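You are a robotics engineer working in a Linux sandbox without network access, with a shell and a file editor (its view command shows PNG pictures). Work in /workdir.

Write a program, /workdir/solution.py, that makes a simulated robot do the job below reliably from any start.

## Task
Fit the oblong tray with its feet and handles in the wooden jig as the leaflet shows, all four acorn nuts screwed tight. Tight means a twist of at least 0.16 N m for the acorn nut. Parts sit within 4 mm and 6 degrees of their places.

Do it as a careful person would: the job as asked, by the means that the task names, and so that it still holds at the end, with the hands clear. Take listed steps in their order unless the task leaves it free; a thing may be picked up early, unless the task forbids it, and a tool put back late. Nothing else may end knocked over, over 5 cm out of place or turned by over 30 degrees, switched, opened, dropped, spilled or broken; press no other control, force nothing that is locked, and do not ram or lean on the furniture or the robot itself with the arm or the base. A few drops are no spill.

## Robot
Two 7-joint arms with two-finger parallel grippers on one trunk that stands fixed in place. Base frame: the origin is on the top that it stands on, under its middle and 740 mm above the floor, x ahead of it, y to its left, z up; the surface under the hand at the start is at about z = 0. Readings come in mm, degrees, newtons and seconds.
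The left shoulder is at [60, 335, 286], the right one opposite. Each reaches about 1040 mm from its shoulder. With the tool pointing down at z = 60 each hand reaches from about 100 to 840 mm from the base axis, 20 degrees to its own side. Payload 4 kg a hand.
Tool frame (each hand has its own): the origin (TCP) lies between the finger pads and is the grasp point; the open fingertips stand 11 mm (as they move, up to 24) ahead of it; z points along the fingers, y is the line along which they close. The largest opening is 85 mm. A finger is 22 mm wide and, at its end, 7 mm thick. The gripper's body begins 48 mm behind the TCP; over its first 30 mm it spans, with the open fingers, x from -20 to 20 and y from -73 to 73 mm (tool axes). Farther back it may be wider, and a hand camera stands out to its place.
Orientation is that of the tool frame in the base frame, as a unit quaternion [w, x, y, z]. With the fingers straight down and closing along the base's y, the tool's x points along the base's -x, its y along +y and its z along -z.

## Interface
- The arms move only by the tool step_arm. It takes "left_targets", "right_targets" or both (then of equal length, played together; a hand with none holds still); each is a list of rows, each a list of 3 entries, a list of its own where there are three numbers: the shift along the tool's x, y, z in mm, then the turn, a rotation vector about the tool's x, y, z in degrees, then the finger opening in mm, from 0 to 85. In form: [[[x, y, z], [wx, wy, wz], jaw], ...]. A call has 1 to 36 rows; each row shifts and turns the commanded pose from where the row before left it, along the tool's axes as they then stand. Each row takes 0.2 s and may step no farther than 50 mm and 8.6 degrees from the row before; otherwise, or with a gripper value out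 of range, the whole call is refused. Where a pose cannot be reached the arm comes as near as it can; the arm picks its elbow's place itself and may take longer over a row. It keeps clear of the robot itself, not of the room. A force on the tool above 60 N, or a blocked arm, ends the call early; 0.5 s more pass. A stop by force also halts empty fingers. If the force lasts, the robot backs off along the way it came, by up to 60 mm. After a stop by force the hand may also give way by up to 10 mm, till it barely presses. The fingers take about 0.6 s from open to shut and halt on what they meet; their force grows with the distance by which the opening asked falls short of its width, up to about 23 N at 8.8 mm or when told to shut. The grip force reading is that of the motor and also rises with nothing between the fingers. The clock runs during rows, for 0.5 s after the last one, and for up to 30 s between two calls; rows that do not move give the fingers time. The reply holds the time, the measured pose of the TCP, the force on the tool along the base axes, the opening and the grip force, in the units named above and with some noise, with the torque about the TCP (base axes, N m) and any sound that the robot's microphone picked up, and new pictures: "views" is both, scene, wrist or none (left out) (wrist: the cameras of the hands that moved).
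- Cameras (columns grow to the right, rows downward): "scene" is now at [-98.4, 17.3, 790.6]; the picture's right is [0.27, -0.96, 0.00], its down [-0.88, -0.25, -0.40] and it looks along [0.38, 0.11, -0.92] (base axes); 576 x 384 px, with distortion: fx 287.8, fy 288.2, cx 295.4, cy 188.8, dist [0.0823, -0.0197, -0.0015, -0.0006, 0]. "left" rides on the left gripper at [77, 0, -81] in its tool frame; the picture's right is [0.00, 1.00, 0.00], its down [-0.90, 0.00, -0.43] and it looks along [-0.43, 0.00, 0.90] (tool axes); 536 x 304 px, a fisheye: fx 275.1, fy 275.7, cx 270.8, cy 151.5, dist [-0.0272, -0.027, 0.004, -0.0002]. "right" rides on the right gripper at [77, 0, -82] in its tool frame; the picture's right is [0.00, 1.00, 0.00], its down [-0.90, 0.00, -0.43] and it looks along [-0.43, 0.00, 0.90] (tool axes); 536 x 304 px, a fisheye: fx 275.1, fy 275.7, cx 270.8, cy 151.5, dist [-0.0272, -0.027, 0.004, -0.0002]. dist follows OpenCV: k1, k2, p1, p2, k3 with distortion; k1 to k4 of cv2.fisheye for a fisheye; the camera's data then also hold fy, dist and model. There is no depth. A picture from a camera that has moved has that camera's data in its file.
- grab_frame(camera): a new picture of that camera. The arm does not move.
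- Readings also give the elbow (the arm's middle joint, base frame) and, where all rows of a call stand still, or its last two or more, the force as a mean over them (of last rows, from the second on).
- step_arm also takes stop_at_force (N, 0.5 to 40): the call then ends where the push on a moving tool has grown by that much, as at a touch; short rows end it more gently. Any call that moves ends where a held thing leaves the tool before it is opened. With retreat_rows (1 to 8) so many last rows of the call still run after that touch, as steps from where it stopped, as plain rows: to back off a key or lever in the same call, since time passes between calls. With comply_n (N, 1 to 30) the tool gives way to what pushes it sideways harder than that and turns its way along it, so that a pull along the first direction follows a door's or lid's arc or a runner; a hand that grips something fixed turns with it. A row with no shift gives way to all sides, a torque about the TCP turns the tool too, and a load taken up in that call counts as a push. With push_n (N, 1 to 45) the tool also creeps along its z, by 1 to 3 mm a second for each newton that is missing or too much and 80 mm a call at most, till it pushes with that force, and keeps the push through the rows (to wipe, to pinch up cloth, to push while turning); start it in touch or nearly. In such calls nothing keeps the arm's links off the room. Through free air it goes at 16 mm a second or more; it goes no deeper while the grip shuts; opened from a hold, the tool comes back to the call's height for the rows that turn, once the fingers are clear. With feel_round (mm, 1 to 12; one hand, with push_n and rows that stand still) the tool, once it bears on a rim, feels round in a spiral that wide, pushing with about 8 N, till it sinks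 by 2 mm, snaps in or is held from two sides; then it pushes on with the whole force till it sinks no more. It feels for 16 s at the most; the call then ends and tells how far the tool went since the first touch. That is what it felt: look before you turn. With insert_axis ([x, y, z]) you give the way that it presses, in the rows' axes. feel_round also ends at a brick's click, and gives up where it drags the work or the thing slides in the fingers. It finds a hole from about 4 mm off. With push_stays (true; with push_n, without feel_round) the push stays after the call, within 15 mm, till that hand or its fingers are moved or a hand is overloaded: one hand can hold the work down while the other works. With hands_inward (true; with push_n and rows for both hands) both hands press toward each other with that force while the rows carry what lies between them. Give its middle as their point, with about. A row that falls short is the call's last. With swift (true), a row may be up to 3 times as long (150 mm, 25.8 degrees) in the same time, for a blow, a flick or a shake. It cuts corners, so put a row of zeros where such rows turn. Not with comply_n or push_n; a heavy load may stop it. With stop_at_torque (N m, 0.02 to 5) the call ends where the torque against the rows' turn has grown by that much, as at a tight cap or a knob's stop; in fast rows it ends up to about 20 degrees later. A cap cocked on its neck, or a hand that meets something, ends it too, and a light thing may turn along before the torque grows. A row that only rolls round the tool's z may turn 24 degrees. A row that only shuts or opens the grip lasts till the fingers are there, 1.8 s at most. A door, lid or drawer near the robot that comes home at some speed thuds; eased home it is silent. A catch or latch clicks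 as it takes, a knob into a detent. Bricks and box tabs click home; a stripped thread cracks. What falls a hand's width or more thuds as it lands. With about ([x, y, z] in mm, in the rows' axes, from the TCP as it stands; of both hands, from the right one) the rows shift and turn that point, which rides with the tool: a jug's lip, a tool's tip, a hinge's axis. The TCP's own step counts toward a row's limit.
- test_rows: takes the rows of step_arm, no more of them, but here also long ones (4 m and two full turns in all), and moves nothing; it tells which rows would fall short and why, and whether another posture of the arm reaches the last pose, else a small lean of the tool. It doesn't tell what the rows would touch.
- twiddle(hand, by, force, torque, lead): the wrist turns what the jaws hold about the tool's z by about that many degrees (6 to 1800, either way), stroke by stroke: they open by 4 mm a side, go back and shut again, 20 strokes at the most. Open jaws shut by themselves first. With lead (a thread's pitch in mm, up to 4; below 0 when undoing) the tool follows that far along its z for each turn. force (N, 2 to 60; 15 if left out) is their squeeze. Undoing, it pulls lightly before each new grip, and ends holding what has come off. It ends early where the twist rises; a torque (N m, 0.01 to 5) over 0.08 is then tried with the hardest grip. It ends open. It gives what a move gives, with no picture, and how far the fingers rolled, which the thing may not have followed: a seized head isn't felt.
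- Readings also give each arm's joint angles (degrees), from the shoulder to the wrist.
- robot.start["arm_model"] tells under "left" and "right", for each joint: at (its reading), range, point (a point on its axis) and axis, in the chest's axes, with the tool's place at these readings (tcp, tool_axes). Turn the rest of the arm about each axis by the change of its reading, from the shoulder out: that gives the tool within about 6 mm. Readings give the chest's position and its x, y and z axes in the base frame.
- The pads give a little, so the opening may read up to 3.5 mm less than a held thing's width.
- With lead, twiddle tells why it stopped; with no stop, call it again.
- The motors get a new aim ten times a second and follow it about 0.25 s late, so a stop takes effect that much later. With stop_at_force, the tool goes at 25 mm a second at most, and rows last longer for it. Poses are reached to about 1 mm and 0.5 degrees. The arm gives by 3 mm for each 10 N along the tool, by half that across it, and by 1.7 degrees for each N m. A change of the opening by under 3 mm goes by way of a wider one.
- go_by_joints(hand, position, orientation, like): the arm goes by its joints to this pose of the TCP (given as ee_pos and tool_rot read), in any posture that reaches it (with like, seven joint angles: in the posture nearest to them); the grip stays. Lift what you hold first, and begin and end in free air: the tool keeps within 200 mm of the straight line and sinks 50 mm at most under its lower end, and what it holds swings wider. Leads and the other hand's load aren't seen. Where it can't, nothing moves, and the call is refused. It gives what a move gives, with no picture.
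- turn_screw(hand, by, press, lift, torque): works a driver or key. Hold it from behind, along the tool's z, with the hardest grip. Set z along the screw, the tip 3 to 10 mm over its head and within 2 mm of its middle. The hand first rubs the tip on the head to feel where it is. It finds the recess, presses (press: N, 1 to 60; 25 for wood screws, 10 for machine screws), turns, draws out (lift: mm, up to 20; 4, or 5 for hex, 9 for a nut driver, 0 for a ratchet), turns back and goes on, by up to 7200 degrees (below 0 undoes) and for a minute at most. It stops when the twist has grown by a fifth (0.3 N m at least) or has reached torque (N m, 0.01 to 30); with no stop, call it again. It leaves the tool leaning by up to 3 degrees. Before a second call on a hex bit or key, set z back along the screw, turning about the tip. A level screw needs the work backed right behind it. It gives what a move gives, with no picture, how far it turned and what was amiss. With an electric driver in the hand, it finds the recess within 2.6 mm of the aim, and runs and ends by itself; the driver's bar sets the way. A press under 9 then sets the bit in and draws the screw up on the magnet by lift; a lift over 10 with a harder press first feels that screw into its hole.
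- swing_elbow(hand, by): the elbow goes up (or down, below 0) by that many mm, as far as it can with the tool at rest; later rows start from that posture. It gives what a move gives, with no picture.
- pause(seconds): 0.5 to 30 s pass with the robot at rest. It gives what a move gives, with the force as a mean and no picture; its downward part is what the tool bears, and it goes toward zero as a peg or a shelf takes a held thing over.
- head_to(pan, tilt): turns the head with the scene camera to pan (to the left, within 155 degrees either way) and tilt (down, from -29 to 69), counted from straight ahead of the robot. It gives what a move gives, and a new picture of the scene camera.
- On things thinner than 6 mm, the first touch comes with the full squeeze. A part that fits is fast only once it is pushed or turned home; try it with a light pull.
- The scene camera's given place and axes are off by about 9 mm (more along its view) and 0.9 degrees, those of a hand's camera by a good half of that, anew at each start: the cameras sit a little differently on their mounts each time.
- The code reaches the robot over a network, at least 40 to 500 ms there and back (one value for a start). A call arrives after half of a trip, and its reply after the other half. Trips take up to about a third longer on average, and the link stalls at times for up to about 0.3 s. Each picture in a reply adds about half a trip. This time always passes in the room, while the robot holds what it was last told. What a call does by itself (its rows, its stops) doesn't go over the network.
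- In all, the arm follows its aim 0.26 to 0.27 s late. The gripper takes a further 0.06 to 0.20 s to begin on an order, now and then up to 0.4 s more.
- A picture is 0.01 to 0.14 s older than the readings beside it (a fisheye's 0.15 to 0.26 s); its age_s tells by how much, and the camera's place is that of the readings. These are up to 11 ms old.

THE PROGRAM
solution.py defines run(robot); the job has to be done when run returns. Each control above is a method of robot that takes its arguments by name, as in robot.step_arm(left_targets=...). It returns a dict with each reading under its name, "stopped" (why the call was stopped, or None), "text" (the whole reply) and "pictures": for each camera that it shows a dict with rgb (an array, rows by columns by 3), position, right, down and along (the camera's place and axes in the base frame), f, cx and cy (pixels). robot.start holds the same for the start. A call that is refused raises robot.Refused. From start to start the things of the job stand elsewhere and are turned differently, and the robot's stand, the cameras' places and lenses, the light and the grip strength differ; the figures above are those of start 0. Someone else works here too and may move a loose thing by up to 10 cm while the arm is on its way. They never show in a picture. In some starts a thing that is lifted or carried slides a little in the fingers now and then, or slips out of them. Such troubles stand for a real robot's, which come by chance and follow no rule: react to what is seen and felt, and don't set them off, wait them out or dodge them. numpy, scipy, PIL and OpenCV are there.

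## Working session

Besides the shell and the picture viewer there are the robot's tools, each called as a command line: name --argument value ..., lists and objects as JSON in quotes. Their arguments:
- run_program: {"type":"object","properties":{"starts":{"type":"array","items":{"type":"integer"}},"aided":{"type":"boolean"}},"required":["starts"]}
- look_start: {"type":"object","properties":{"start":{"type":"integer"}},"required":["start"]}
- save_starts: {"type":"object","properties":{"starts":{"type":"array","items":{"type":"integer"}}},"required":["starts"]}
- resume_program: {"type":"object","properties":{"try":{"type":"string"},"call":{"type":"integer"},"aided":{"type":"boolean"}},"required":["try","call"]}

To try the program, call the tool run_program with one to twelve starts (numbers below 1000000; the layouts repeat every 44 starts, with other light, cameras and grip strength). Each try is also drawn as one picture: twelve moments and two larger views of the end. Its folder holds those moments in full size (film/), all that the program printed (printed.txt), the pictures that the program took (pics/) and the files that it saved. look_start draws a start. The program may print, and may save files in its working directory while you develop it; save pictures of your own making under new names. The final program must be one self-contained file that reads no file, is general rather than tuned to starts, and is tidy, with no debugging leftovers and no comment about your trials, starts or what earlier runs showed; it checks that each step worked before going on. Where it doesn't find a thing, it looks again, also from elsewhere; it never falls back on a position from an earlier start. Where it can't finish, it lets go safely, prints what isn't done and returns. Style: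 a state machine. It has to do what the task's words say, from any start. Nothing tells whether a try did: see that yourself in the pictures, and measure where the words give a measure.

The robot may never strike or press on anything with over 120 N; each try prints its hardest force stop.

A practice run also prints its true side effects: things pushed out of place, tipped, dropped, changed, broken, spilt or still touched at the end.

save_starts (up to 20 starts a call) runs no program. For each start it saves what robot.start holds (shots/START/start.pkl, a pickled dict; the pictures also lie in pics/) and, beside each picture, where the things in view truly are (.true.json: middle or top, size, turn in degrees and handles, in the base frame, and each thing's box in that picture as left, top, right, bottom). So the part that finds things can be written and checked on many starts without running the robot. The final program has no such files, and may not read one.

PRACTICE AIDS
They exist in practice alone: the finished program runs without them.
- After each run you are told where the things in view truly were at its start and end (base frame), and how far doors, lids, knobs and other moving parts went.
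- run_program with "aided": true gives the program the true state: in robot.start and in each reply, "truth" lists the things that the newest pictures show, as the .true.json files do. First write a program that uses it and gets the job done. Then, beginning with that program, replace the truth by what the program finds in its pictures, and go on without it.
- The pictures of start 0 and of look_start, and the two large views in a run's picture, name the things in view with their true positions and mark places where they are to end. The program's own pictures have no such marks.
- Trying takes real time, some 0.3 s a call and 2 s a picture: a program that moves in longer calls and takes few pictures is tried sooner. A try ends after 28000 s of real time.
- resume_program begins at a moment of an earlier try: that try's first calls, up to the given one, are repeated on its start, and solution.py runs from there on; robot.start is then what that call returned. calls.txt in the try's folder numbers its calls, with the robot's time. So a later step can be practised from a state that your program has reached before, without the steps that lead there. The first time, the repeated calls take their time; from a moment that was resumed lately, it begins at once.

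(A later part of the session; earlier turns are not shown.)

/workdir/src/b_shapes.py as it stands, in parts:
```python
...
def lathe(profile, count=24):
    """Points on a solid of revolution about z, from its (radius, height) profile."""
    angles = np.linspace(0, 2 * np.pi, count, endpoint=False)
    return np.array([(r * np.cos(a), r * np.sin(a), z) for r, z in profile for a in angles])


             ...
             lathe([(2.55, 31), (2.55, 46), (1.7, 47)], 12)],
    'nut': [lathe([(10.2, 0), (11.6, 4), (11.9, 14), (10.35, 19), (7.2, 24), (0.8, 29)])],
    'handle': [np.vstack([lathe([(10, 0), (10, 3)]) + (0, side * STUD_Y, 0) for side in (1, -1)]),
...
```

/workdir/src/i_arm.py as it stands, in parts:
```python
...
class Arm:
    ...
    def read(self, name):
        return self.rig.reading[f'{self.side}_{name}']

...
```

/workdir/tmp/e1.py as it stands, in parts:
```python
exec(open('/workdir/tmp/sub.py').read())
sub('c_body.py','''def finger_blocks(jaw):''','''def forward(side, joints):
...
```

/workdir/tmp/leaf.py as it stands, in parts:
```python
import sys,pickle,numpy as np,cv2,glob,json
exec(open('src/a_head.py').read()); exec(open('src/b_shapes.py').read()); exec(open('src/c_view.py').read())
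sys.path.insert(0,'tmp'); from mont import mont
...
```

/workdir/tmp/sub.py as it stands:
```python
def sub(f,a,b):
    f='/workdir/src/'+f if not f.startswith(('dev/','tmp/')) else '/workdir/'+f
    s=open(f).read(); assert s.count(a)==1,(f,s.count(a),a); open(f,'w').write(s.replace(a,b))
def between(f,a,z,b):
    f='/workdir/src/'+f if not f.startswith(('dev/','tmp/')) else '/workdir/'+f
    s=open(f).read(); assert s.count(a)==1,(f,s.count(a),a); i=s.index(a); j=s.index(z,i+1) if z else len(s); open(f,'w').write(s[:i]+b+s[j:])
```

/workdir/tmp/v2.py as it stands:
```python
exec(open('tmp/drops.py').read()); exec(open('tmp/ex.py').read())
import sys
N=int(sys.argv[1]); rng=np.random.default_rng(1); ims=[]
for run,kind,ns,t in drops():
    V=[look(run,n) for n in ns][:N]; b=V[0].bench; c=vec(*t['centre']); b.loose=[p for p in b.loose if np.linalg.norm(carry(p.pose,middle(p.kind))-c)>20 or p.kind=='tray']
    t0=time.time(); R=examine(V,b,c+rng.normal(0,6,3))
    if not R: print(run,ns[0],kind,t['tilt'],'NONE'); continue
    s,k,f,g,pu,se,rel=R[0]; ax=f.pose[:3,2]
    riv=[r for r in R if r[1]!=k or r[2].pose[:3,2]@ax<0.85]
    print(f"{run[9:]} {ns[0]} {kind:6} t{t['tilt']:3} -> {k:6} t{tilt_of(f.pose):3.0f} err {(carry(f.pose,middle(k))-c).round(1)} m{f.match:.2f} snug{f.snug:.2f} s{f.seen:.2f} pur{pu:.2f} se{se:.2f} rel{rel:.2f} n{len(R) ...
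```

```bash
cd /workdir; sed -i 's/^new2=.*/new2=[lathe([(8.2,0),(11.7,6.3),(11.8,16.2),(10.1,20.7),(7.1,24.7),(1.5,28.3)])]/; s/^new3=.*/new3=[lathe([(8.4,2.3),(11.7,6.2),(11.8,16),(10.1,20.5),(7.1,24.5),(1.5,28.2)]),lathe([(8.2,0),(8.2,2.5)])]/' tmp/v5.py; python3 tmp/v5.py; python3 - <<'E'
exec(open('/workdir/tmp/sub.py').read())
sub('b_shapes.py',"[lathe([(10.2, 0), (11.6, 4), (11.9, 14), (10.35, 19), (7.2, 24), (0.8, 29)])]","[lathe([(8.4, 2.3), (11.7, 6.2), (11.8, 16), (10.1, 20.5), (7.1, 24.5), (1.5, 28.2)]), lathe([(8.2, 0), (8.2, 2.5)])]")
E
python3 tmp/v2.py 2 | grep nut; echo;  python3 tmp/v2.py 3 | grep nut; echo; python3 tmp/v2.py 4 | grep "nut"
```

```text
old grasp 53 [ 1.01 -0.07  0.85  0.6 ] [0.81 0.53 0.12 0.09]
old hover 53 [0.57 0.03 0.92 0.66] [0.77 0.57 0.07 0.06]
new1 grasp 53 [-0.97 -0.05  0.87  0.61] [0.73 0.55 0.12 0.09]
new1 hover 53 [-0.84  0.04  0.9   0.63] [0.7  0.58 0.08 0.07]
new2 grasp 53 [-0.48 -0.07  0.68  0.45] [0.7  0.53 0.14 0.09]
new2 hover 53 [-0.45  0.03  0.87  0.61] [0.7  0.58 0.08 0.06]
new3 grasp 53 [-0.46 -0.08  0.61  0.42] [0.74 0.51 0.15 0.1 ]
new3 hover 53 [-0.4   0.03  0.86  0.6 ] [0.71 0.58 0.08 0.06]
12 37 nut    t  0 -> nut    t  6 err [ 0.8 -0.4 -1.2] m0.92 snug0.67 s1.00 pur0.34 se0.94 rel1.00 n3 rival 0.65 0.7s 
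12 51 nut    t 51 -> nut    t122 err [ 2.8 -3.6 -3. ] m0.77 snug0.53 s1.00 pur0.58 se0.95 rel0.90 n5 rival 1.00 0.7s   <<<<<
13 44 nut    t  0 -> nut    t  4 err [ 1.   0.6 -1.1] m0.99 snug0.74 s1.00 pur0.74 se1.00 rel0.99 n7 rival 0.99 0.8s 
14 28 nut    t119 -> nut    t105 err [-1.6  0.6  1. ] m0.84 snug0.65 s1.00 pur0.79 se1.00 rel0.89 n12 rival 0.97 0.8s   <<<<<
15 36 nut    t 90 -> nut    t 93 err [ 0.8 -0.2 -0.6] m0.90 snug0.60 s1.00 pur0.81 se1.00 rel0.93 n12 rival 0.97 0.9s 
15 43 nut    t 90 -> nut    t 85 err [ 0.6 -0.2 -0.1] m0.87 snug0.63 s1.00 pur0.81 se1.00 rel0.96 n12 rival 0.96 0.8s 
16 33 nut    t 90 -> nut    t 96 err [ 0.3 -0.7 -0.6] m0.86 snug0.62 s1.00 pur0.39 se0.92 rel0.86 n10 rival 0.89 0.8s 
16 48 nut    t  0 -> nut    t  9 err [ 0.5 -1.  -1.2] m0.85 snug0.55 s1.00 pur0.37 se0.93 rel0.97 n11 rival 0.78 0.7s 
17 43 nut    t119 -> nut    t113 err [-0.1  0.5 -0.4] m0.95 snug0.66 s1.00 pur0.80 se1.00 rel0.86 n9 rival 0.98 0.7s 
17 50 nut    t 90 -> nut    t 84 err [ 0.   1.  -1.5] m0.86 snug0.66 s1.00 pur0.82 se1.00 rel1.00 n12 rival 0.83 0.9s 
18 36 nut    t 90 -> nut    t 85 err [-0.8  0.2  0.4] m0.90 snug0.64 s1.00 pur0.80 se1.00 rel0.91 n12 rival 0.91 0.8s 
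19 28 nut    t 90 -> nut    t 87 err [-0.7  0.6 -1.1] m0.88 snug0.56 s1.00 pur0.65 se0.94 rel0.96 n12 rival 0.93 0.8s 
19 39 nut    t 90 -> nut    t 93 err [-1.4  0.7 -1.1] m0.86 snug0.58 s1.00 pur0.82 se1.00 rel1.00 n12 rival 0.93 0.7s 
19 53 nut    t  0 -> nut    t  4 err [-0.5  0.3 -1.6] m0.91 snug0.65 s1.00 pur0.26 se0.92 rel0.99 n3 rival 0.76 0.6s 

12 37 nut    t  0 -> nut    t  6 err [ 0.9 -0.4 -1.2] m0.93 snug0.71 s1.00 pur0.35 se0.94 rel0.93 n3 rival 0.69 1.0s 
12 51 nut    t 51 -> nut    t 56 err [ 0.9 -0.5 -1.1] m0.75 snug0.52 s1.00 pur0.59 se0.96 rel1.00 n7 rival 0.96 0.9s 
13 44 nut    t  0 -> nut    t  3 err [ 0.8  0.2 -1.8] m0.98 snug0.73 s1.00 pur0.74 se1.00 rel0.98 n6 rival 0.89 1.0s 
14 28 nut    t119 -> nut    t108 err [-0.8  0.5 -0.6] m0.88 snug0.66 s1.00 pur0.80 se1.00 rel0.90 n12 rival 0.94 1.2s 
15 36 nut    t 90 -> nut    t 92 err [ 0.7 -0.2 -0.5] m0.92 snug0.60 s1.00 pur0.79 se1.00 rel0.91 n12 rival 0.96 1.2s 
15 43 nut    t 90 -> nut    t 86 err [ 0.6 -0.1 -0.3] m0.88 snug0.57 s1.00 pur0.82 se1.00 rel0.96 n12 rival 0.99 1.2s 
16 33 nut    t 90 -> nut    t 88 err [ 0.4 -0.6 -0.7] m0.83 snug0.59 s1.00 pur0.36 se0.90 rel0.93 n10 rival 0.92 1.1s 
16 48 nut    t  0 -> nut    t  8 err [ 1.  -1.2 -1.1] m0.92 snug0.65 s1.00 pur0.33 se0.94 rel1.00 n7 rival 0.86 1.0s 
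17 43 nut    t119 -> nut    t113 err [-0.1  0.7 -0.3] m0.94 snug0.67 s1.00 pur0.77 se1.00 rel0.89 n12 rival 0.95 1.2s 
17 50 nut    t 90 -> nut    t 85 err [ 0.1  0.9 -2. ] m0.82 snug0.61 s1.00 pur0.80 se1.00 rel1.00 n12 rival 0.82 1.2s 
18 36 nut    t 90 -> nut    t 88 err [-0.5  0.9 -1. ] m0.89 snug0.61 s1.00 pur0.83 se1.00 rel0.94 n12 rival 0.90 1.2s 
19 28 nut    t 90 -> nut    t 92 err [-0.5  0.5 -1.1] m0.92 snug0.61 s1.00 pur0.65 se0.94 rel1.00 n12 rival 0.89 1.2s 
19 39 nut    t 90 -> nut    t 91 err [-1.4  0.7 -1.1] m0.89 snug0.58 s1.00 pur0.82 se1.00 rel0.99 n12 rival 0.95 1.2s 
19 53 nut    t  0 -> nut    t  0 err [-0.5  0.3 -1.4] m0.91 snug0.68 s1.00 pur0.24 se0.92 rel1.00 n2 rival 0.86 0.9s 

12 37 nut    t  0 -> nut    t  4 err [ 0.9 -0.4 -1.2] m0.93 snug0.69 s1.00 pur0.35 se0.94 rel0.99 n5 rival 0.61 1.3s 
12 51 nut    t 51 -> nut    t 53 err [ 0.9 -0.4 -1.3] m0.81 snug0.50 s1.00 pur0.56 se0.94 rel0.87 n4 rival 0.91 1.3s 
13 44 nut    t  0 -> nut    t  4 err [ 0.8 -0.  -2.3] m0.96 snug0.71 s1.00 pur0.75 se1.00 rel1.00 n5 rival 0.74 0.9s 
14 28 nut    t119 -> nut    t111 err [-0.5  0.6 -1.3] m0.86 snug0.60 s1.00 pur0.82 se1.00 rel0.95 n12 rival 0.87 1.1s 
15 36 nut    t 90 -> nut    t 90 err [ 0.6 -0.2 -0.8] m0.92 snug0.60 s1.00 pur0.82 se1.00 rel0.96 n12 rival 0.94 1.2s 
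15 43 nut    t 90 -> nut    t 86 err [ 0.7 -0.3 -0.8] m0.85 snug0.53 s1.00 pur0.82 se1.00 rel0.90 n12 rival 0.99 1.2s 
16 33 nut    t 90 -> nut    t 45 err [0.3 1.7 2.1] m0.60 snug0.42 s1.00 pur0.25 se0.84 rel0.92 n8 rival 0.81 1.4s   <<<<<
16 48 nut    t  0 -> nut    t  5 err [ 0.9 -1.  -0.9] m0.88 snug0.63 s1.00 pur0.39 se0.95 rel0.97 n6 rival 0.71 1.3s 
17 43 nut    t119 -> nut    t111 err [-0.2  0.6 -0.3] m0.95 snug0.67 s1.00 pur0.76 se1.00 rel0.87 n12 rival 0.95 1.6s 
17 50 nut    t 90 -> nut    t 89 err [ 0.2  0.8 -1.7] m0.80 snug0.57 s1.00 pur0.81 se1.00 rel1.00 n12 rival 0.87 1.5s 
18 36 nut    t 90 -> nut    t 89 err [-0.5  1.  -1. ] m0.86 snug0.59 s1.00 pur0.80 se1.00 rel0.94 n12 rival 0.92 1.5s 
19 28 nut    t 90 -> nut    t 93 err [-0.6  0.5 -1.1] m0.91 snug0.60 s1.00 pur0.57 se0.93 rel0.99 n12 rival 0.86 1.0s 
19 39 nut    t 90 -> nut    t 91 err [-1.4  0.6 -1.3] m0.84 snug0.59 s1.00 pur0.80 se1.00 rel0.95 n12 rival 0.93 1.3s 
19 53 nut    t  0 -> nut    t  2 err [-0.5  0.3 -1.3] m0.92 snug0.69 s1.00 pur0.22 se0.91 rel1.00 n3 rival 0.80 0.8s 
```

```bash
cd /workdir && wc -l src/*.py && cat src/m_job.py
```

```text
    88 src/a_head.py
    67 src/b_shapes.py
   112 src/c_body.py
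   168 src/d_view.py
   169 src/e_fit.py
    93 src/f_find.py
    99 src/g_bench.py
   199 src/h_plan.py
   159 src/i_arm.py
   142 src/j_grasp.py
   165 src/k_spot.py
   119 src/l_motion.py
   506 src/m_job.py
  2086 total


# ---------------------------------------------------------------- the job

HEAD_POSES = ((0, 62), (-35, 58), (35, 58), (0, 45), (-75, 60), (75, 60))
WELL_SEEN = 0.55
CATCH = {'foot': 7.0, 'tray': 15.5, 'handle': 12.5, 'nut': 2.5}     # how high over its seat a part can catch
PLAY = {'foot': 2.0, 'tray': 3.5, 'handle': 2.5, 'nut': 1.3}        # how high over its seat it still counts as in
NUT_HEIGHT = 29.0
THREAD = 6.3        # the depth that a nut is screwed down by, at 1 mm a turn
TWISTS = (0.24, 0.21, 0.19)     # N m; a weak grip may slide at the higher ones
MOST_TRIES = 7


@dataclass
class Task:
    """A part on its way to a slot or, with no slot, to a free place on the table."""
    part: Thing
    slot: Slot = None
    transfer: Transfer = None
    arm: Arm = None
    misses: int = 0
    stroke: Stroke = None
    turned: float = 0.0


class Job:
    """The state machine: each state is a method that returns the next one, or None at the end."""

    def __init__(self, robot):
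        self.rig = Rig(robot)
        self.bench = self.motion = self.task = self.scene = self.hunt = None
        self.stage = 'foot'
        self.mishaps = 0

    def run(self):
        state = self.survey
        for _ in range(900):
            try:
                state = state()
            except Mishap as mishap:
                print(f'{mishap}')
                self.mishaps += 1
                state = self.recover if self.mishaps < 45 else None
            if state is None:
                break
        self.finish()

    # ---- getting to know the bench

    def survey(self):
        """Finds the table, the jig, the leaflet and the wall with the head camera."""
        for arm in self.rig.arms:
            arm.unwind()
        for pan, tilt in HEAD_POSES:
            self.rig.call('head_to', pan=pan, tilt=tilt)
            self.scene = self.rig.look('scene')
            top = find_table(self.scene)
            jig = search(self.scene, 'jig', (top > 70) & cells_near(vec(450, 0), 550))
            leaflet = jig and jig.match > 0.4 and self.find_leaflet(top, jig.pose)
            if leaflet:
                self.bench = Bench(top, jig.pose, leaflet.pose, find_wall(self.scene, jig.pose, leaflet.pose), doubt=25)
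                self.motion = Motion(self.rig, self.bench)
                return self.measure_jig
        raise Mishap('the jig and the leaflet are not to be seen')

    def find_leaflet(self, top, jig):
        return search(self.scene, 'leaflet', (top > 40) & cells_near(place(jig), 600) & ~cells_near(place(jig), 170))

    def measure_jig(self):
        """Looks at both ends of the jig from all round, which gives its place and how each camera sits."""
        bench, views = self.bench, []
        for arm in self.rig.arms:
            for number, spin in enumerate((45, 135, 225, 315)):
                for end in (STUD_X, -STUD_X)[::(-1) ** number]:
                    target = carry(bench.jig, (end, 0, JIG_TOP))
                    yaw = stance_of(arm.side, shift(*target) @ DOWN)[0] + OUTWARD[arm.side] * spin
                    with suppress(NoWay):
                        views.append(self.motion.visit(target, (235, 290), [arm], (yaw, yaw - 25, yaw + 25)))
        nearer = search(views[0], 'jig', cells_near(place(bench.jig), 80)) if views else None
        bench.jig, matches = calibrate(nearer.pose if nearer else bench.jig, views + [self.scene])
        for name in SIDES:
            if sum(match > 0.6 for view, match in zip(views, matches) if view.camera is self.rig.cameras[name]) < 3:
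                raise Mishap(f'the {name} camera has not got the measure of the jig')
        bench.top, bench.slots, bench.doubt = find_table(self.scene), slots_of(bench.jig), 0
        leaflet = self.find_leaflet(bench.top, bench.jig)
        bench.leaflet = fit('leaflet', leaflet.pose if leaflet else bench.leaflet, views, FLAT, (22, 14, 8, 5, 3, 2)).pose
        bench.wall = find_wall(self.scene, bench.jig, bench.leaflet)
        self.overlook(self.scene)
        for view in views:
            self.notice(view)
        return self.choose

    def overlook(self, view):
        """Takes hints of where the tray and the small parts are from the head camera."""
        bench = self.bench
        if not any(tray.kind == 'tray' and getattr(tray, 'quality', 1) >= WELL_SEEN for tray in bench.parts()):
            hidden = behind_leaflet(bench.leaflet, place(view.lens.pose), np.dstack([FLOOR_PLAN, 0 * bench.top]))
            tray = search(view, 'tray', (bench.top > 70) & ~hidden)
            if tray:
                bench.loose = [part for part in bench.loose if part.kind != 'tray'] + [Thing('tray', tray.pose)]
        notice(view, bench, lambda point: True)

    def notice(self, view, near=None):
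        notice(view, self.bench, lambda point: view.sharpness(point) > 0.65 if near is None
               else np.linalg.norm(point[:2] - near[:2]) < 150)

    def places_to_look(self, kind):
        """Goes on looking for a kind of part, with a pause after each look: first at the hints, then everywhere."""
        for pan, tilt in (None, None), *HEAD_POSES[:3]:
            if pan is not None:
                for arm in self.rig.arms:
                    self.motion.rest(arm)
                self.rig.call('head_to', pan=pan, tilt=tilt)
                self.overlook(self.rig.look('scene'))
                yield
            for _ in range(12):
                hints = [part for part in self.bench.loose if part.quality < WELL_SEEN and (kind == 'tray') == (part.kind == 'tray')]
                if hints:
                    self.follow(max(hints, key=lambda hint: (hint.kind == kind, hint.quality)))
                    yield
        points = FLOOR_PLAN[::24, ::24].reshape(-1, 2)
        reach = np.min([np.linalg.norm(points - shoulder[:2], axis=1) for shoulder in SHOULDER.values()], 0)
        points = points[(plan_value(self.bench.top, points) > 0) & (reach < 850)]
        for point in sorted(points, key=lambda point: np.linalg.norm(point - place(self.bench.jig)[:2])):
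            with suppress(NoWay):
                self.notice(self.motion.visit(vec(*point, 0), (300, 360)))
                yield

    def follow(self, hint):
        """Looks at a part that has only been glimpsed, and forgets it if that doesn't bear it out."""
        with suppress(NoWay):
            for _ in range(2):
                if hint.kind == 'tray':
                    self.measure_tray(hint)
                elif hint in self.bench.loose and hint.quality < WELL_SEEN:
                    self.notice(self.motion.visit(carry(hint.pose, middle(hint.kind))))
                if hint.quality >= WELL_SEEN:
                    return
        if hint in self.bench.loose:
            self.bench.loose.remove(hint)

    def measure_tray(self, tray):
        """The loose tray's pose, from one view if it lies flat on the table and from two if it doesn't."""
        target = carry(tray.pose, middle('tray'))
        views = [self.motion.visit(target, (290, 350, 420))]
        found = search(views[0], 'tray', cells_near(target, 170))
        if not found or found.match < 0.6 or apart(found.pose, self.bench.jig) < 220:
            views.append(self.motion.visit(target, (290, 350, 420)))
            starts = [tray.pose] + ([shift(z=z) @ found.pose for z in (0, 50)] if found else [])
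            found = max((fit('tray', start, views, (20, 20, 20, 6, 6, 6), (24, 16, 10, 6, 4, 3, 2, 1.5)) for start in starts),
                        key=lambda found: found.match)
        if found.match > 0.45:
            tray.pose, tray.quality = found.pose, 1.0

    def find(self):
        """Looks for a part of the kind that is needed next."""
        self.hunt = self.hunt or self.places_to_look(self.stage)
        for _ in self.hunt:
            if any(part.quality >= WELL_SEEN and part.tries < MOST_TRIES for part in self.bench.loose if part.kind == self.stage):
                return self.choose
        print(f'no {self.stage} within reach is to be found')
        return None

    # ---- deciding what comes next

    def choose(self):
        """Picks the next slot in the leaflet's order and a part for it."""
        bench = self.bench
        slot = next((slot for slot in bench.slots if not slot.done), None)
        if (slot and slot.kind) != self.stage:
            return self.inspect
        if not slot or slot.tries >= MOST_TRIES:
            return None
        if slot.filled:
            self.task = Task(None, slot)
            return self.reach_nut
        for part in self.in_the_way() if slot.kind == 'tray' else []:
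            if self.take_on(part, None):
                return self.approach
        parts = [part for part in bench.loose if part.kind == slot.kind and part.quality >= WELL_SEEN and part.tries < MOST_TRIES]
        parts.sort(key=lambda part: apart(part.pose, slot.pose) + 150 * part.tries - 1000 * part.set_aside)
        for goal in (slot, None):
            for part in parts:
                if self.take_on(part, goal):
                    return self.approach
        for part in parts:
            part.tries, part.quality = part.tries + 2, WELL_SEEN - 0.1
        return self.find

    def in_the_way(self):
        """The small parts that the tray would hit or cover once it is in the jig."""
        return [part for part in self.bench.loose if part.kind != 'tray' and part.quality >= WELL_SEEN and part.tries < 3
                and not part.set_aside and np.min(tray_radius(self.bench.jig, carry(part.pose, (
                    [(0, -20, 0), (0, 20, 0)] if part.kind == 'handle' else [middle(part.kind)])))) < 1.42]

    def take_on(self, part, slot):
        """Plans a part's way to a slot, or with no slot to a free place; returns whether there is one."""
        if slot:
            if part.kind != 'tray' and (is_lying(part) or part.pose[2, 3] > 5):
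                return False
            goals = equivalents(part.kind, slot.pose @ shift(z=THREAD * (part.kind == 'nut')))
            transfer = self.motion.plan(part, goals, part.kind == 'nut', np.inf if part.set_aside or part.kind == 'tray' else 1)
        else:
            goals = self.motion.free_places(part.kind, place(part.pose), [part])
            transfer = self.motion.plan(part, goals) if len(goals) else None
        if transfer:
            self.task = Task(part, slot, transfer, self.rig.arms[SIDES.index(transfer.side)])
        return bool(transfer)

    # ---- picking up

    def approach(self):
        """Brings the open hand near the part and looks whether it is where it was thought to be."""
        task, part = self.task, self.task.part
        kind, lying, before = part.kind, is_lying(part), part.pose
        self.hunt = None
        part.tries += 1
        hover = part.pose @ task.transfer.grasp @ shift(z=-HOVER)
        self.motion.go(task.arm, hover, holds_of(kind, lying).opening)
        view = self.rig.look(task.arm.side)
        if kind == 'tray':
            found = fit('tray', part.pose, [view], (0.3, 6, 0, 0, 0, 0.3), (12, 8, 5, 3, 2, 1.5), axes=part.pose)
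            part.pose, part.quality = (found.pose, 1.0) if found.match > 0.4 else (part.pose, 0.0)
        else:
            part.quality = min(part.quality, WELL_SEEN - 0.1)
            self.notice(view, place(part.pose))
        if part not in self.bench.loose or part.quality < WELL_SEEN or (part.kind, is_lying(part)) != (kind, lying):
            return self.choose
        part.pose = min(equivalents(kind, part.pose) if not lying else [part.pose], key=lambda pose: gap(pose, before)[1])
        distance, angle = gap(part.pose, before)
        return self.grasp if distance < 5 and angle < 8 else self.choose

    def grasp(self):
        """Closes the fingers on the part, notes how it sits in them, and lifts it."""
        arm, part = self.task.arm, self.task.part
        holds = holds_of(part.kind, is_lying(part))
        tool = part.pose @ self.task.transfer.grasp
        arm.move(tool @ shift(z=-42))
        arm.move(tool @ shift(z=-12), 4, stop_at_force=4)
        arm.glide(tool, 2, stop_at_force=4)
        if gap(arm.tool, tool)[0] > 3.5:
            raise Mishap(f'the fingers have met something beside the {part.kind}')
        arm.grip(0)
        if not max(1.2, holds.width - 3) < arm.width < holds.width + 3.5:
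            raise Mishap(f'the fingers have missed the {part.kind}')
        pose = part.pose
        if part.kind != 'tray':
            found = fit(part.kind, pose, [self.rig.look(arm.side)], (3, 3, 0, 0, 0, 6), (7, 4, 3, 2, 1.5))
            centred = shift(*-arm.tool[:3, 1] * carry(inverse(arm.tool), carry(pose, middle(part.kind)))[1]) @ pose
            pose = found.pose if found.match > 0.6 else centred
        arm.load = Load(part.kind, inverse(arm.tool) @ pose, arm.width)
        self.bench.loose.remove(part)
        arm.move(shift(z=12) @ arm.aim, 4)
        return self.carry

    # ---- putting in

    def carry(self):
        """Takes the part to just over its goal, and makes sure of how it sits in the fingers there."""
        task, arm = self.task, self.task.arm
        kind, goal = arm.load.kind, task.transfer.goal
        above = shift(z=CATCH[kind] + 16 if task.slot else 25) @ goal
        self.motion.go(arm, above @ inverse(arm.load.pose))
        if kind == 'tray' and task.slot:
            return self.line_up_tray
        if (kind == 'foot' or kind != 'tray' and not task.slot) and self.has_slid(arm) and task.slot:
            raise Mishap(f'the {kind} has slid in the fingers')
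        return self.seat if task.slot else self.set_down

    def has_slid(self, arm):
        """Looks at the part in the fingers, and takes up its new pose if it has moved in them."""
        view = self.rig.look(arm.side)
        before = arm.tool @ arm.load.pose
        level = upright(0, 0, 0, yaw_of(arm.tool @ turn(z=90)) - 90)
        found = fit(arm.load.kind, before, [view], (3, 0.5, 3, 1, 5, 3), (12, 8, 5, 3, 2, 1.5), axes=level)
        corners = np.vstack(SHAPES[arm.load.kind])
        moved = np.linalg.norm(view.lens.project(carry(found.pose, corners)) - view.lens.project(carry(before, corners)), axis=1)
        slid = found.match > 0.65 and moved.mean() > 3.5
        if slid:
            arm.load.pose = inverse(arm.tool) @ found.pose
        return slid

    def line_up_tray(self):
        """Measures the tray's holes with the free hand's camera and brings them over the studs."""
        arm, goal = self.task.arm, self.task.transfer.goal
        viewer, view = self.rig.other(arm), None
        for height, needed in zip((32, 24, 22, 22, 22, 22, 22, 22), np.linspace(0.7, 0.35, 8)):
            view = self.rig.look(viewer.side) if view else self.motion.visit(carry(goal, (0, 0, 32)), (240, 290, 340))
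            outline = fit('tray', arm.tool @ arm.load.pose, [view], (6, 6, 6, 4, 4, 3), (16, 10, 6, 4, 3, 2, 1.5), axes=goal)
            holes = fit('holes', outline.pose, [view], (2, 2, 1.5, 0.6, 0.6, 1), (4, 3, 2, 1.5, 1.5), axes=goal)
            if holes.match * holes.seen < needed:
                view = None
                continue
            change = gap(holes.pose, arm.tool @ arm.load.pose)
            arm.load.pose = inverse(arm.tool) @ holes.pose
            arm.move(shift(z=height) @ goal @ inverse(arm.load.pose), 4)
            if height < 30 and change[0] < 1.2 and change[1] < 0.8:
                return self.seat
        raise Mishap("the tray's holes can't be lined up")

    def seat(self):
        """Lowers the part into its slot, feeling round where it catches."""
        task, arm = self.task, self.task.arm
        kind, goal = arm.load.kind, task.transfer.goal
        tool = goal @ inverse(arm.load.pose)

        def lower():
            height = (arm.tool @ arm.load.pose)[2, 3] - goal[2, 3]
            arm.glide(shift(z=-height - 3) @ arm.aim, 0.7, stop_at_force=2.5)
            return (arm.tool @ arm.load.pose)[2, 3] - goal[2, 3]

        for height in (9, 5.5, 3) if kind != 'tray' else (3,):
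            if arm.glide(shift(z=CATCH[kind] + height) @ tool, 3, stop_at_force=3):
                break
        height = lower()
        for radius in (1.2, 2.2):
            if PLAY[kind] < height < CATCH[kind] + 3:
                self.feel_round(arm, shift(z=height) @ goal, radius)
                height = lower()
        if -2.2 < height <= PLAY[kind]:
            return self.release
        task.slot.tries += 1
        task.misses += 1
        arm.move(shift(z=CATCH[kind] + 16 - height) @ arm.aim, 2)
        if task.misses > 1:
            raise Mishap(f'the {task.slot.name} does not go in')
        return self.carry

    def feel_round(self, arm, centre, radius):
        """Presses the held part down lightly and moves it round in a widening spiral, with a little waggle."""
        waggle = 2.5 if arm.load.kind == 'foot' else 0.4
        poses = [shift(*radius * min(1, n / 16) * vec(np.cos(n * np.pi / 4), np.sin(n * np.pi / 4)))
                 @ centre @ turn(z=waggle * np.sin(n * np.pi / 6)) @ inverse(arm.load.pose) for n in range(1, 25)]
        arm.play(poses + [centre @ inverse(arm.load.pose)] * 3, push_n=3, insert_axis=(-arm.aim[2, :3]).round(4).tolist())

    def let_go(self, arm, opening):
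        arm.grip(opening)
        arm.load = None
        arm.move(arm.aim @ shift(z=-40), 6)

    def release(self):
        """Lets go of a part that is in, and looks whether it stays there; a nut is felt for as it is screwed down."""
        arm, slot = self.task.arm, self.task.slot
        if slot.kind == 'nut':
            pivot = arm.tool @ arm.load.pose
            arm.play([shift(z=-angle / 360) @ turned_about(pivot, angle) @ arm.aim for angle in np.linspace(0, FIRST_TURN, 7)[1:]])
        self.let_go(arm, holds_of(slot.kind, False).release)
        slot.filled = slot.kind == 'nut' or self.confirm(slot, self.rig.look(arm.side))
        if not slot.filled:
            self.vacate(slot)
        return self.choose

    def set_down(self):
        """Stands the part on the table, to be picked up afresh."""
        arm, part, goal = self.task.arm, self.task.part, self.task.transfer.goal
        tool = goal @ inverse(arm.load.pose)
        arm.move(shift(z=16) @ tool, 5)
        arm.glide(shift(z=-12) @ tool, 1.2, stop_at_force=2.5)
        part.pose, part.set_aside = upright(*place(arm.tool @ arm.load.pose)[:2], 0, yaw_of(goal)), True
        part.quality = WELL_SEEN if part.kind != 'tray' else 0.0
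        self.bench.loose.append(part)
        self.let_go(arm, max(holds_of(part.kind, False).release, arm.width + 12))
        return self.choose

    # ---- checking

    def shows(self, view, slot):
        """Whether the view shows the part in its slot."""
        found = fit(slot.kind, slot.pose, [view], (2, 2, 0, 0, 0, 2), (5, 3, 2, 1.5))
        distance, angle = gap(found.pose, slot.pose)
        return found.match > 0.45 and found.seen > 0.3 and distance < (2.8 if slot.kind == 'foot' else 4) and angle < 5

    def confirm(self, slot, view):
        """Whether the part is in its slot, by that view or by up to three more from other sides."""
        target, distances = carry(slot.pose, middle(slot.kind)), (290, 350) if slot.kind == 'tray' else (200, 250, 300)
        with suppress(NoWay):
            return self.shows(view, slot) or any(self.shows(self.motion.visit(target, distances), slot) for _ in range(3))
        return False

    def inspect(self):
        """Looks over the step that has just been done, before the next one covers it."""
        view = self.motion.visit(carry(self.bench.jig, (0, 0, 40)), (270, 320, 380))
        for slot in self.bench.slots:
            if slot.kind == self.stage and slot.filled and slot.kind in ('foot', 'handle') and not self.confirm(slot, view):
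                self.vacate(slot)
        self.notice(view)
        self.stage, self.hunt = next((slot.kind for slot in self.bench.slots if not slot.done), None), None
        return self.choose

    def vacate(self, slot):
        """Gives up a part that isn't in its slot after all; it is then looked for round there."""
        slot.filled = False
        slot.tries += 1
        self.bench.loose.append(Thing(slot.kind, slot.pose))
        raise Mishap(f'the {slot.name} has not stayed in its place')

    # ---- screwing

    def reach_nut(self):
        """Brings a hand's open fingers down round the nut that is to be screwed."""
        task, slot = self.task, self.task.slot
        slot.tries += 1
        options = [(stroke.cost + 0.6 * arm.resting, arm, stroke) for arm in self.rig.arms
                   for stroke in strokes(self.motion.space(arm, [slot]), slot.pose, arm.aim)]
        for _, arm, stroke in sorted(options, key=lambda option: option[0])[:8]:
            with suppress(NoWay):
                self.motion.go(arm, stroke.at(stroke.first) @ shift(z=-40), STROKE_OPENING + 3)
                if self.motion.allows(arm, [stroke.at(roll) for roll in np.linspace(stroke.first, stroke.last, 9)]):
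                    task.arm, task.stroke = arm, stroke
                    for back, step in ((26, 6), (12, 3), (0, 2)):
                        arm.move(stroke.at(stroke.first) @ shift(z=-back), step, stop_at_force=4)
                    return self.run_down
        raise Mishap(f'no hand can turn the {slot.name}')

    def run_down(self):
        """Turns the nut in short strokes beside the handle until it resists."""
        task, arm, stroke = self.task, self.task.arm, self.task.stroke
        while task.turned < 1.6 * THREAD * 360:
            poses, jaws = [], []
            for roll in (stroke.roll_of(arm.aim), stroke.last, stroke.last):
                back, onward = stroke.rows(roll, stroke.first), stroke.rows(stroke.first, stroke.last)
                poses += back + onward
                jaws += [STROKE_OPENING] * len(back) + [0] * len(onward)
            if arm.play(poses, jaws, stop_at_torque=0.12):
                return self.tighten
            task.turned += 3 * (stroke.last - stroke.first)
            if abs(arm.width - holds_of('nut', False).width) > 3:
                self.vacate(task.slot)
        return self.tighten

    def tighten(self):
        """Twists the nut with the hardest grip until the wrist feels that it is tight."""
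        task, arm, stroke = self.task, self.task.arm, self.task.stroke
        roll = float(np.clip(-12, stroke.first, stroke.last - 24))
        for _ in range(3):
            arm.grip(STROKE_OPENING)
            arm.play(stroke.rows(stroke.roll_of(arm.aim), roll))
            twist = TWISTS[min(task.misses, len(TWISTS) - 1)]
            reply = self.rig.call('twiddle', hand=arm.side, by=24, force=60, torque=twist, lead=1)
            arm.resume()
            arm.jaw = arm.width
            if 'rose to the torque' in (reply['stopped'] or ''):
                return self.gauge
        task.misses += 1
        if task.misses > 5:
            raise Mishap(f'the {task.slot.name} does not get tight')
        return self.run_down

    def gauge(self):
        """Touches the tight nut's top, to make sure that it has come all the way down."""
        arm, slot, stroke = self.task.arm, self.task.slot, self.task.stroke
        tool = stroke.at(stroke.roll_of(arm.aim))
        arm.move(tool @ shift(z=-40), 6)
        arm.grip(0)
        touched = arm.glide(tool @ shift(z=-15), 1.5, stop_at_force=2.5)
        slot.tight = bool(touched) and carry(inverse(slot.pose), carry(arm.tool, (0, 0, TIP)))[2] < NUT_HEIGHT + THREAD / 2
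        arm.move(tool @ shift(z=-50), 6)
        if not slot.tight:
            raise Mishap(f'the {slot.name} binds before it is down')
        return self.choose

    # ---- when something has gone wrong

    def recover(self):
        """Frees the hands: a part that is still held is set down, one that has fallen is looked for."""
        if not self.bench or not self.bench.slots:
            return self.survey
        self.hunt = None
        for arm in self.rig.arms:
            if arm.load and not arm.holding:
                pose = arm.tool @ arm.load.pose
                self.bench.loose.append(Thing(arm.load.kind, upright(*place(pose)[:2], self.bench.level(place(pose)), yaw_of(pose))))
                arm.load = None
            if not arm.load and arm.tool[2, 3] < 110:
                arm.grip(max(arm.jaw, min(OPEN, arm.width + 11)))
                arm.glide(arm.aim @ shift(z=-40), 5)
        arm = next((arm for arm in self.rig.arms if arm.load), None)
        if not arm:
            return self.choose
        goals = self.motion.free_places(arm.load.kind, place(arm.tool))
        tools = goals @ inverse(arm.load.pose)
        costs = place_costs(self.motion.space(arm), tools, round(arm.width + 12)) + swing(tools, arm.aim) if len(goals) else []
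        for index in np.argsort(costs)[:12]:
            with suppress(NoWay):
                self.motion.go(arm, shift(z=25) @ tools[index])
                self.task.slot, self.task.transfer.goal = None, goals[index]
                return self.carry
        return None

    def finish(self):
        """Lets go of anything still held, takes the hands clear and tells what isn't done."""
        for arm in self.rig.arms:
            with suppress(Mishap):
                if arm.load:
                    arm.glide(shift(z=-arm.aim[2, 3]) @ arm.aim, 3, stop_at_force=3)
                    self.let_go(arm, min(OPEN, arm.width + 12))
            with suppress(Mishap):
                if self.motion:
                    self.motion.rest(arm)
        undone = [slot.name for slot in self.bench.slots if not slot.done] if self.bench and self.bench.slots else ['everything']
        print('not done: ' + ', '.join(undone) if undone else 'the tray is fitted and its four nuts are tight')


def run(robot):
    Job(robot).run()
```

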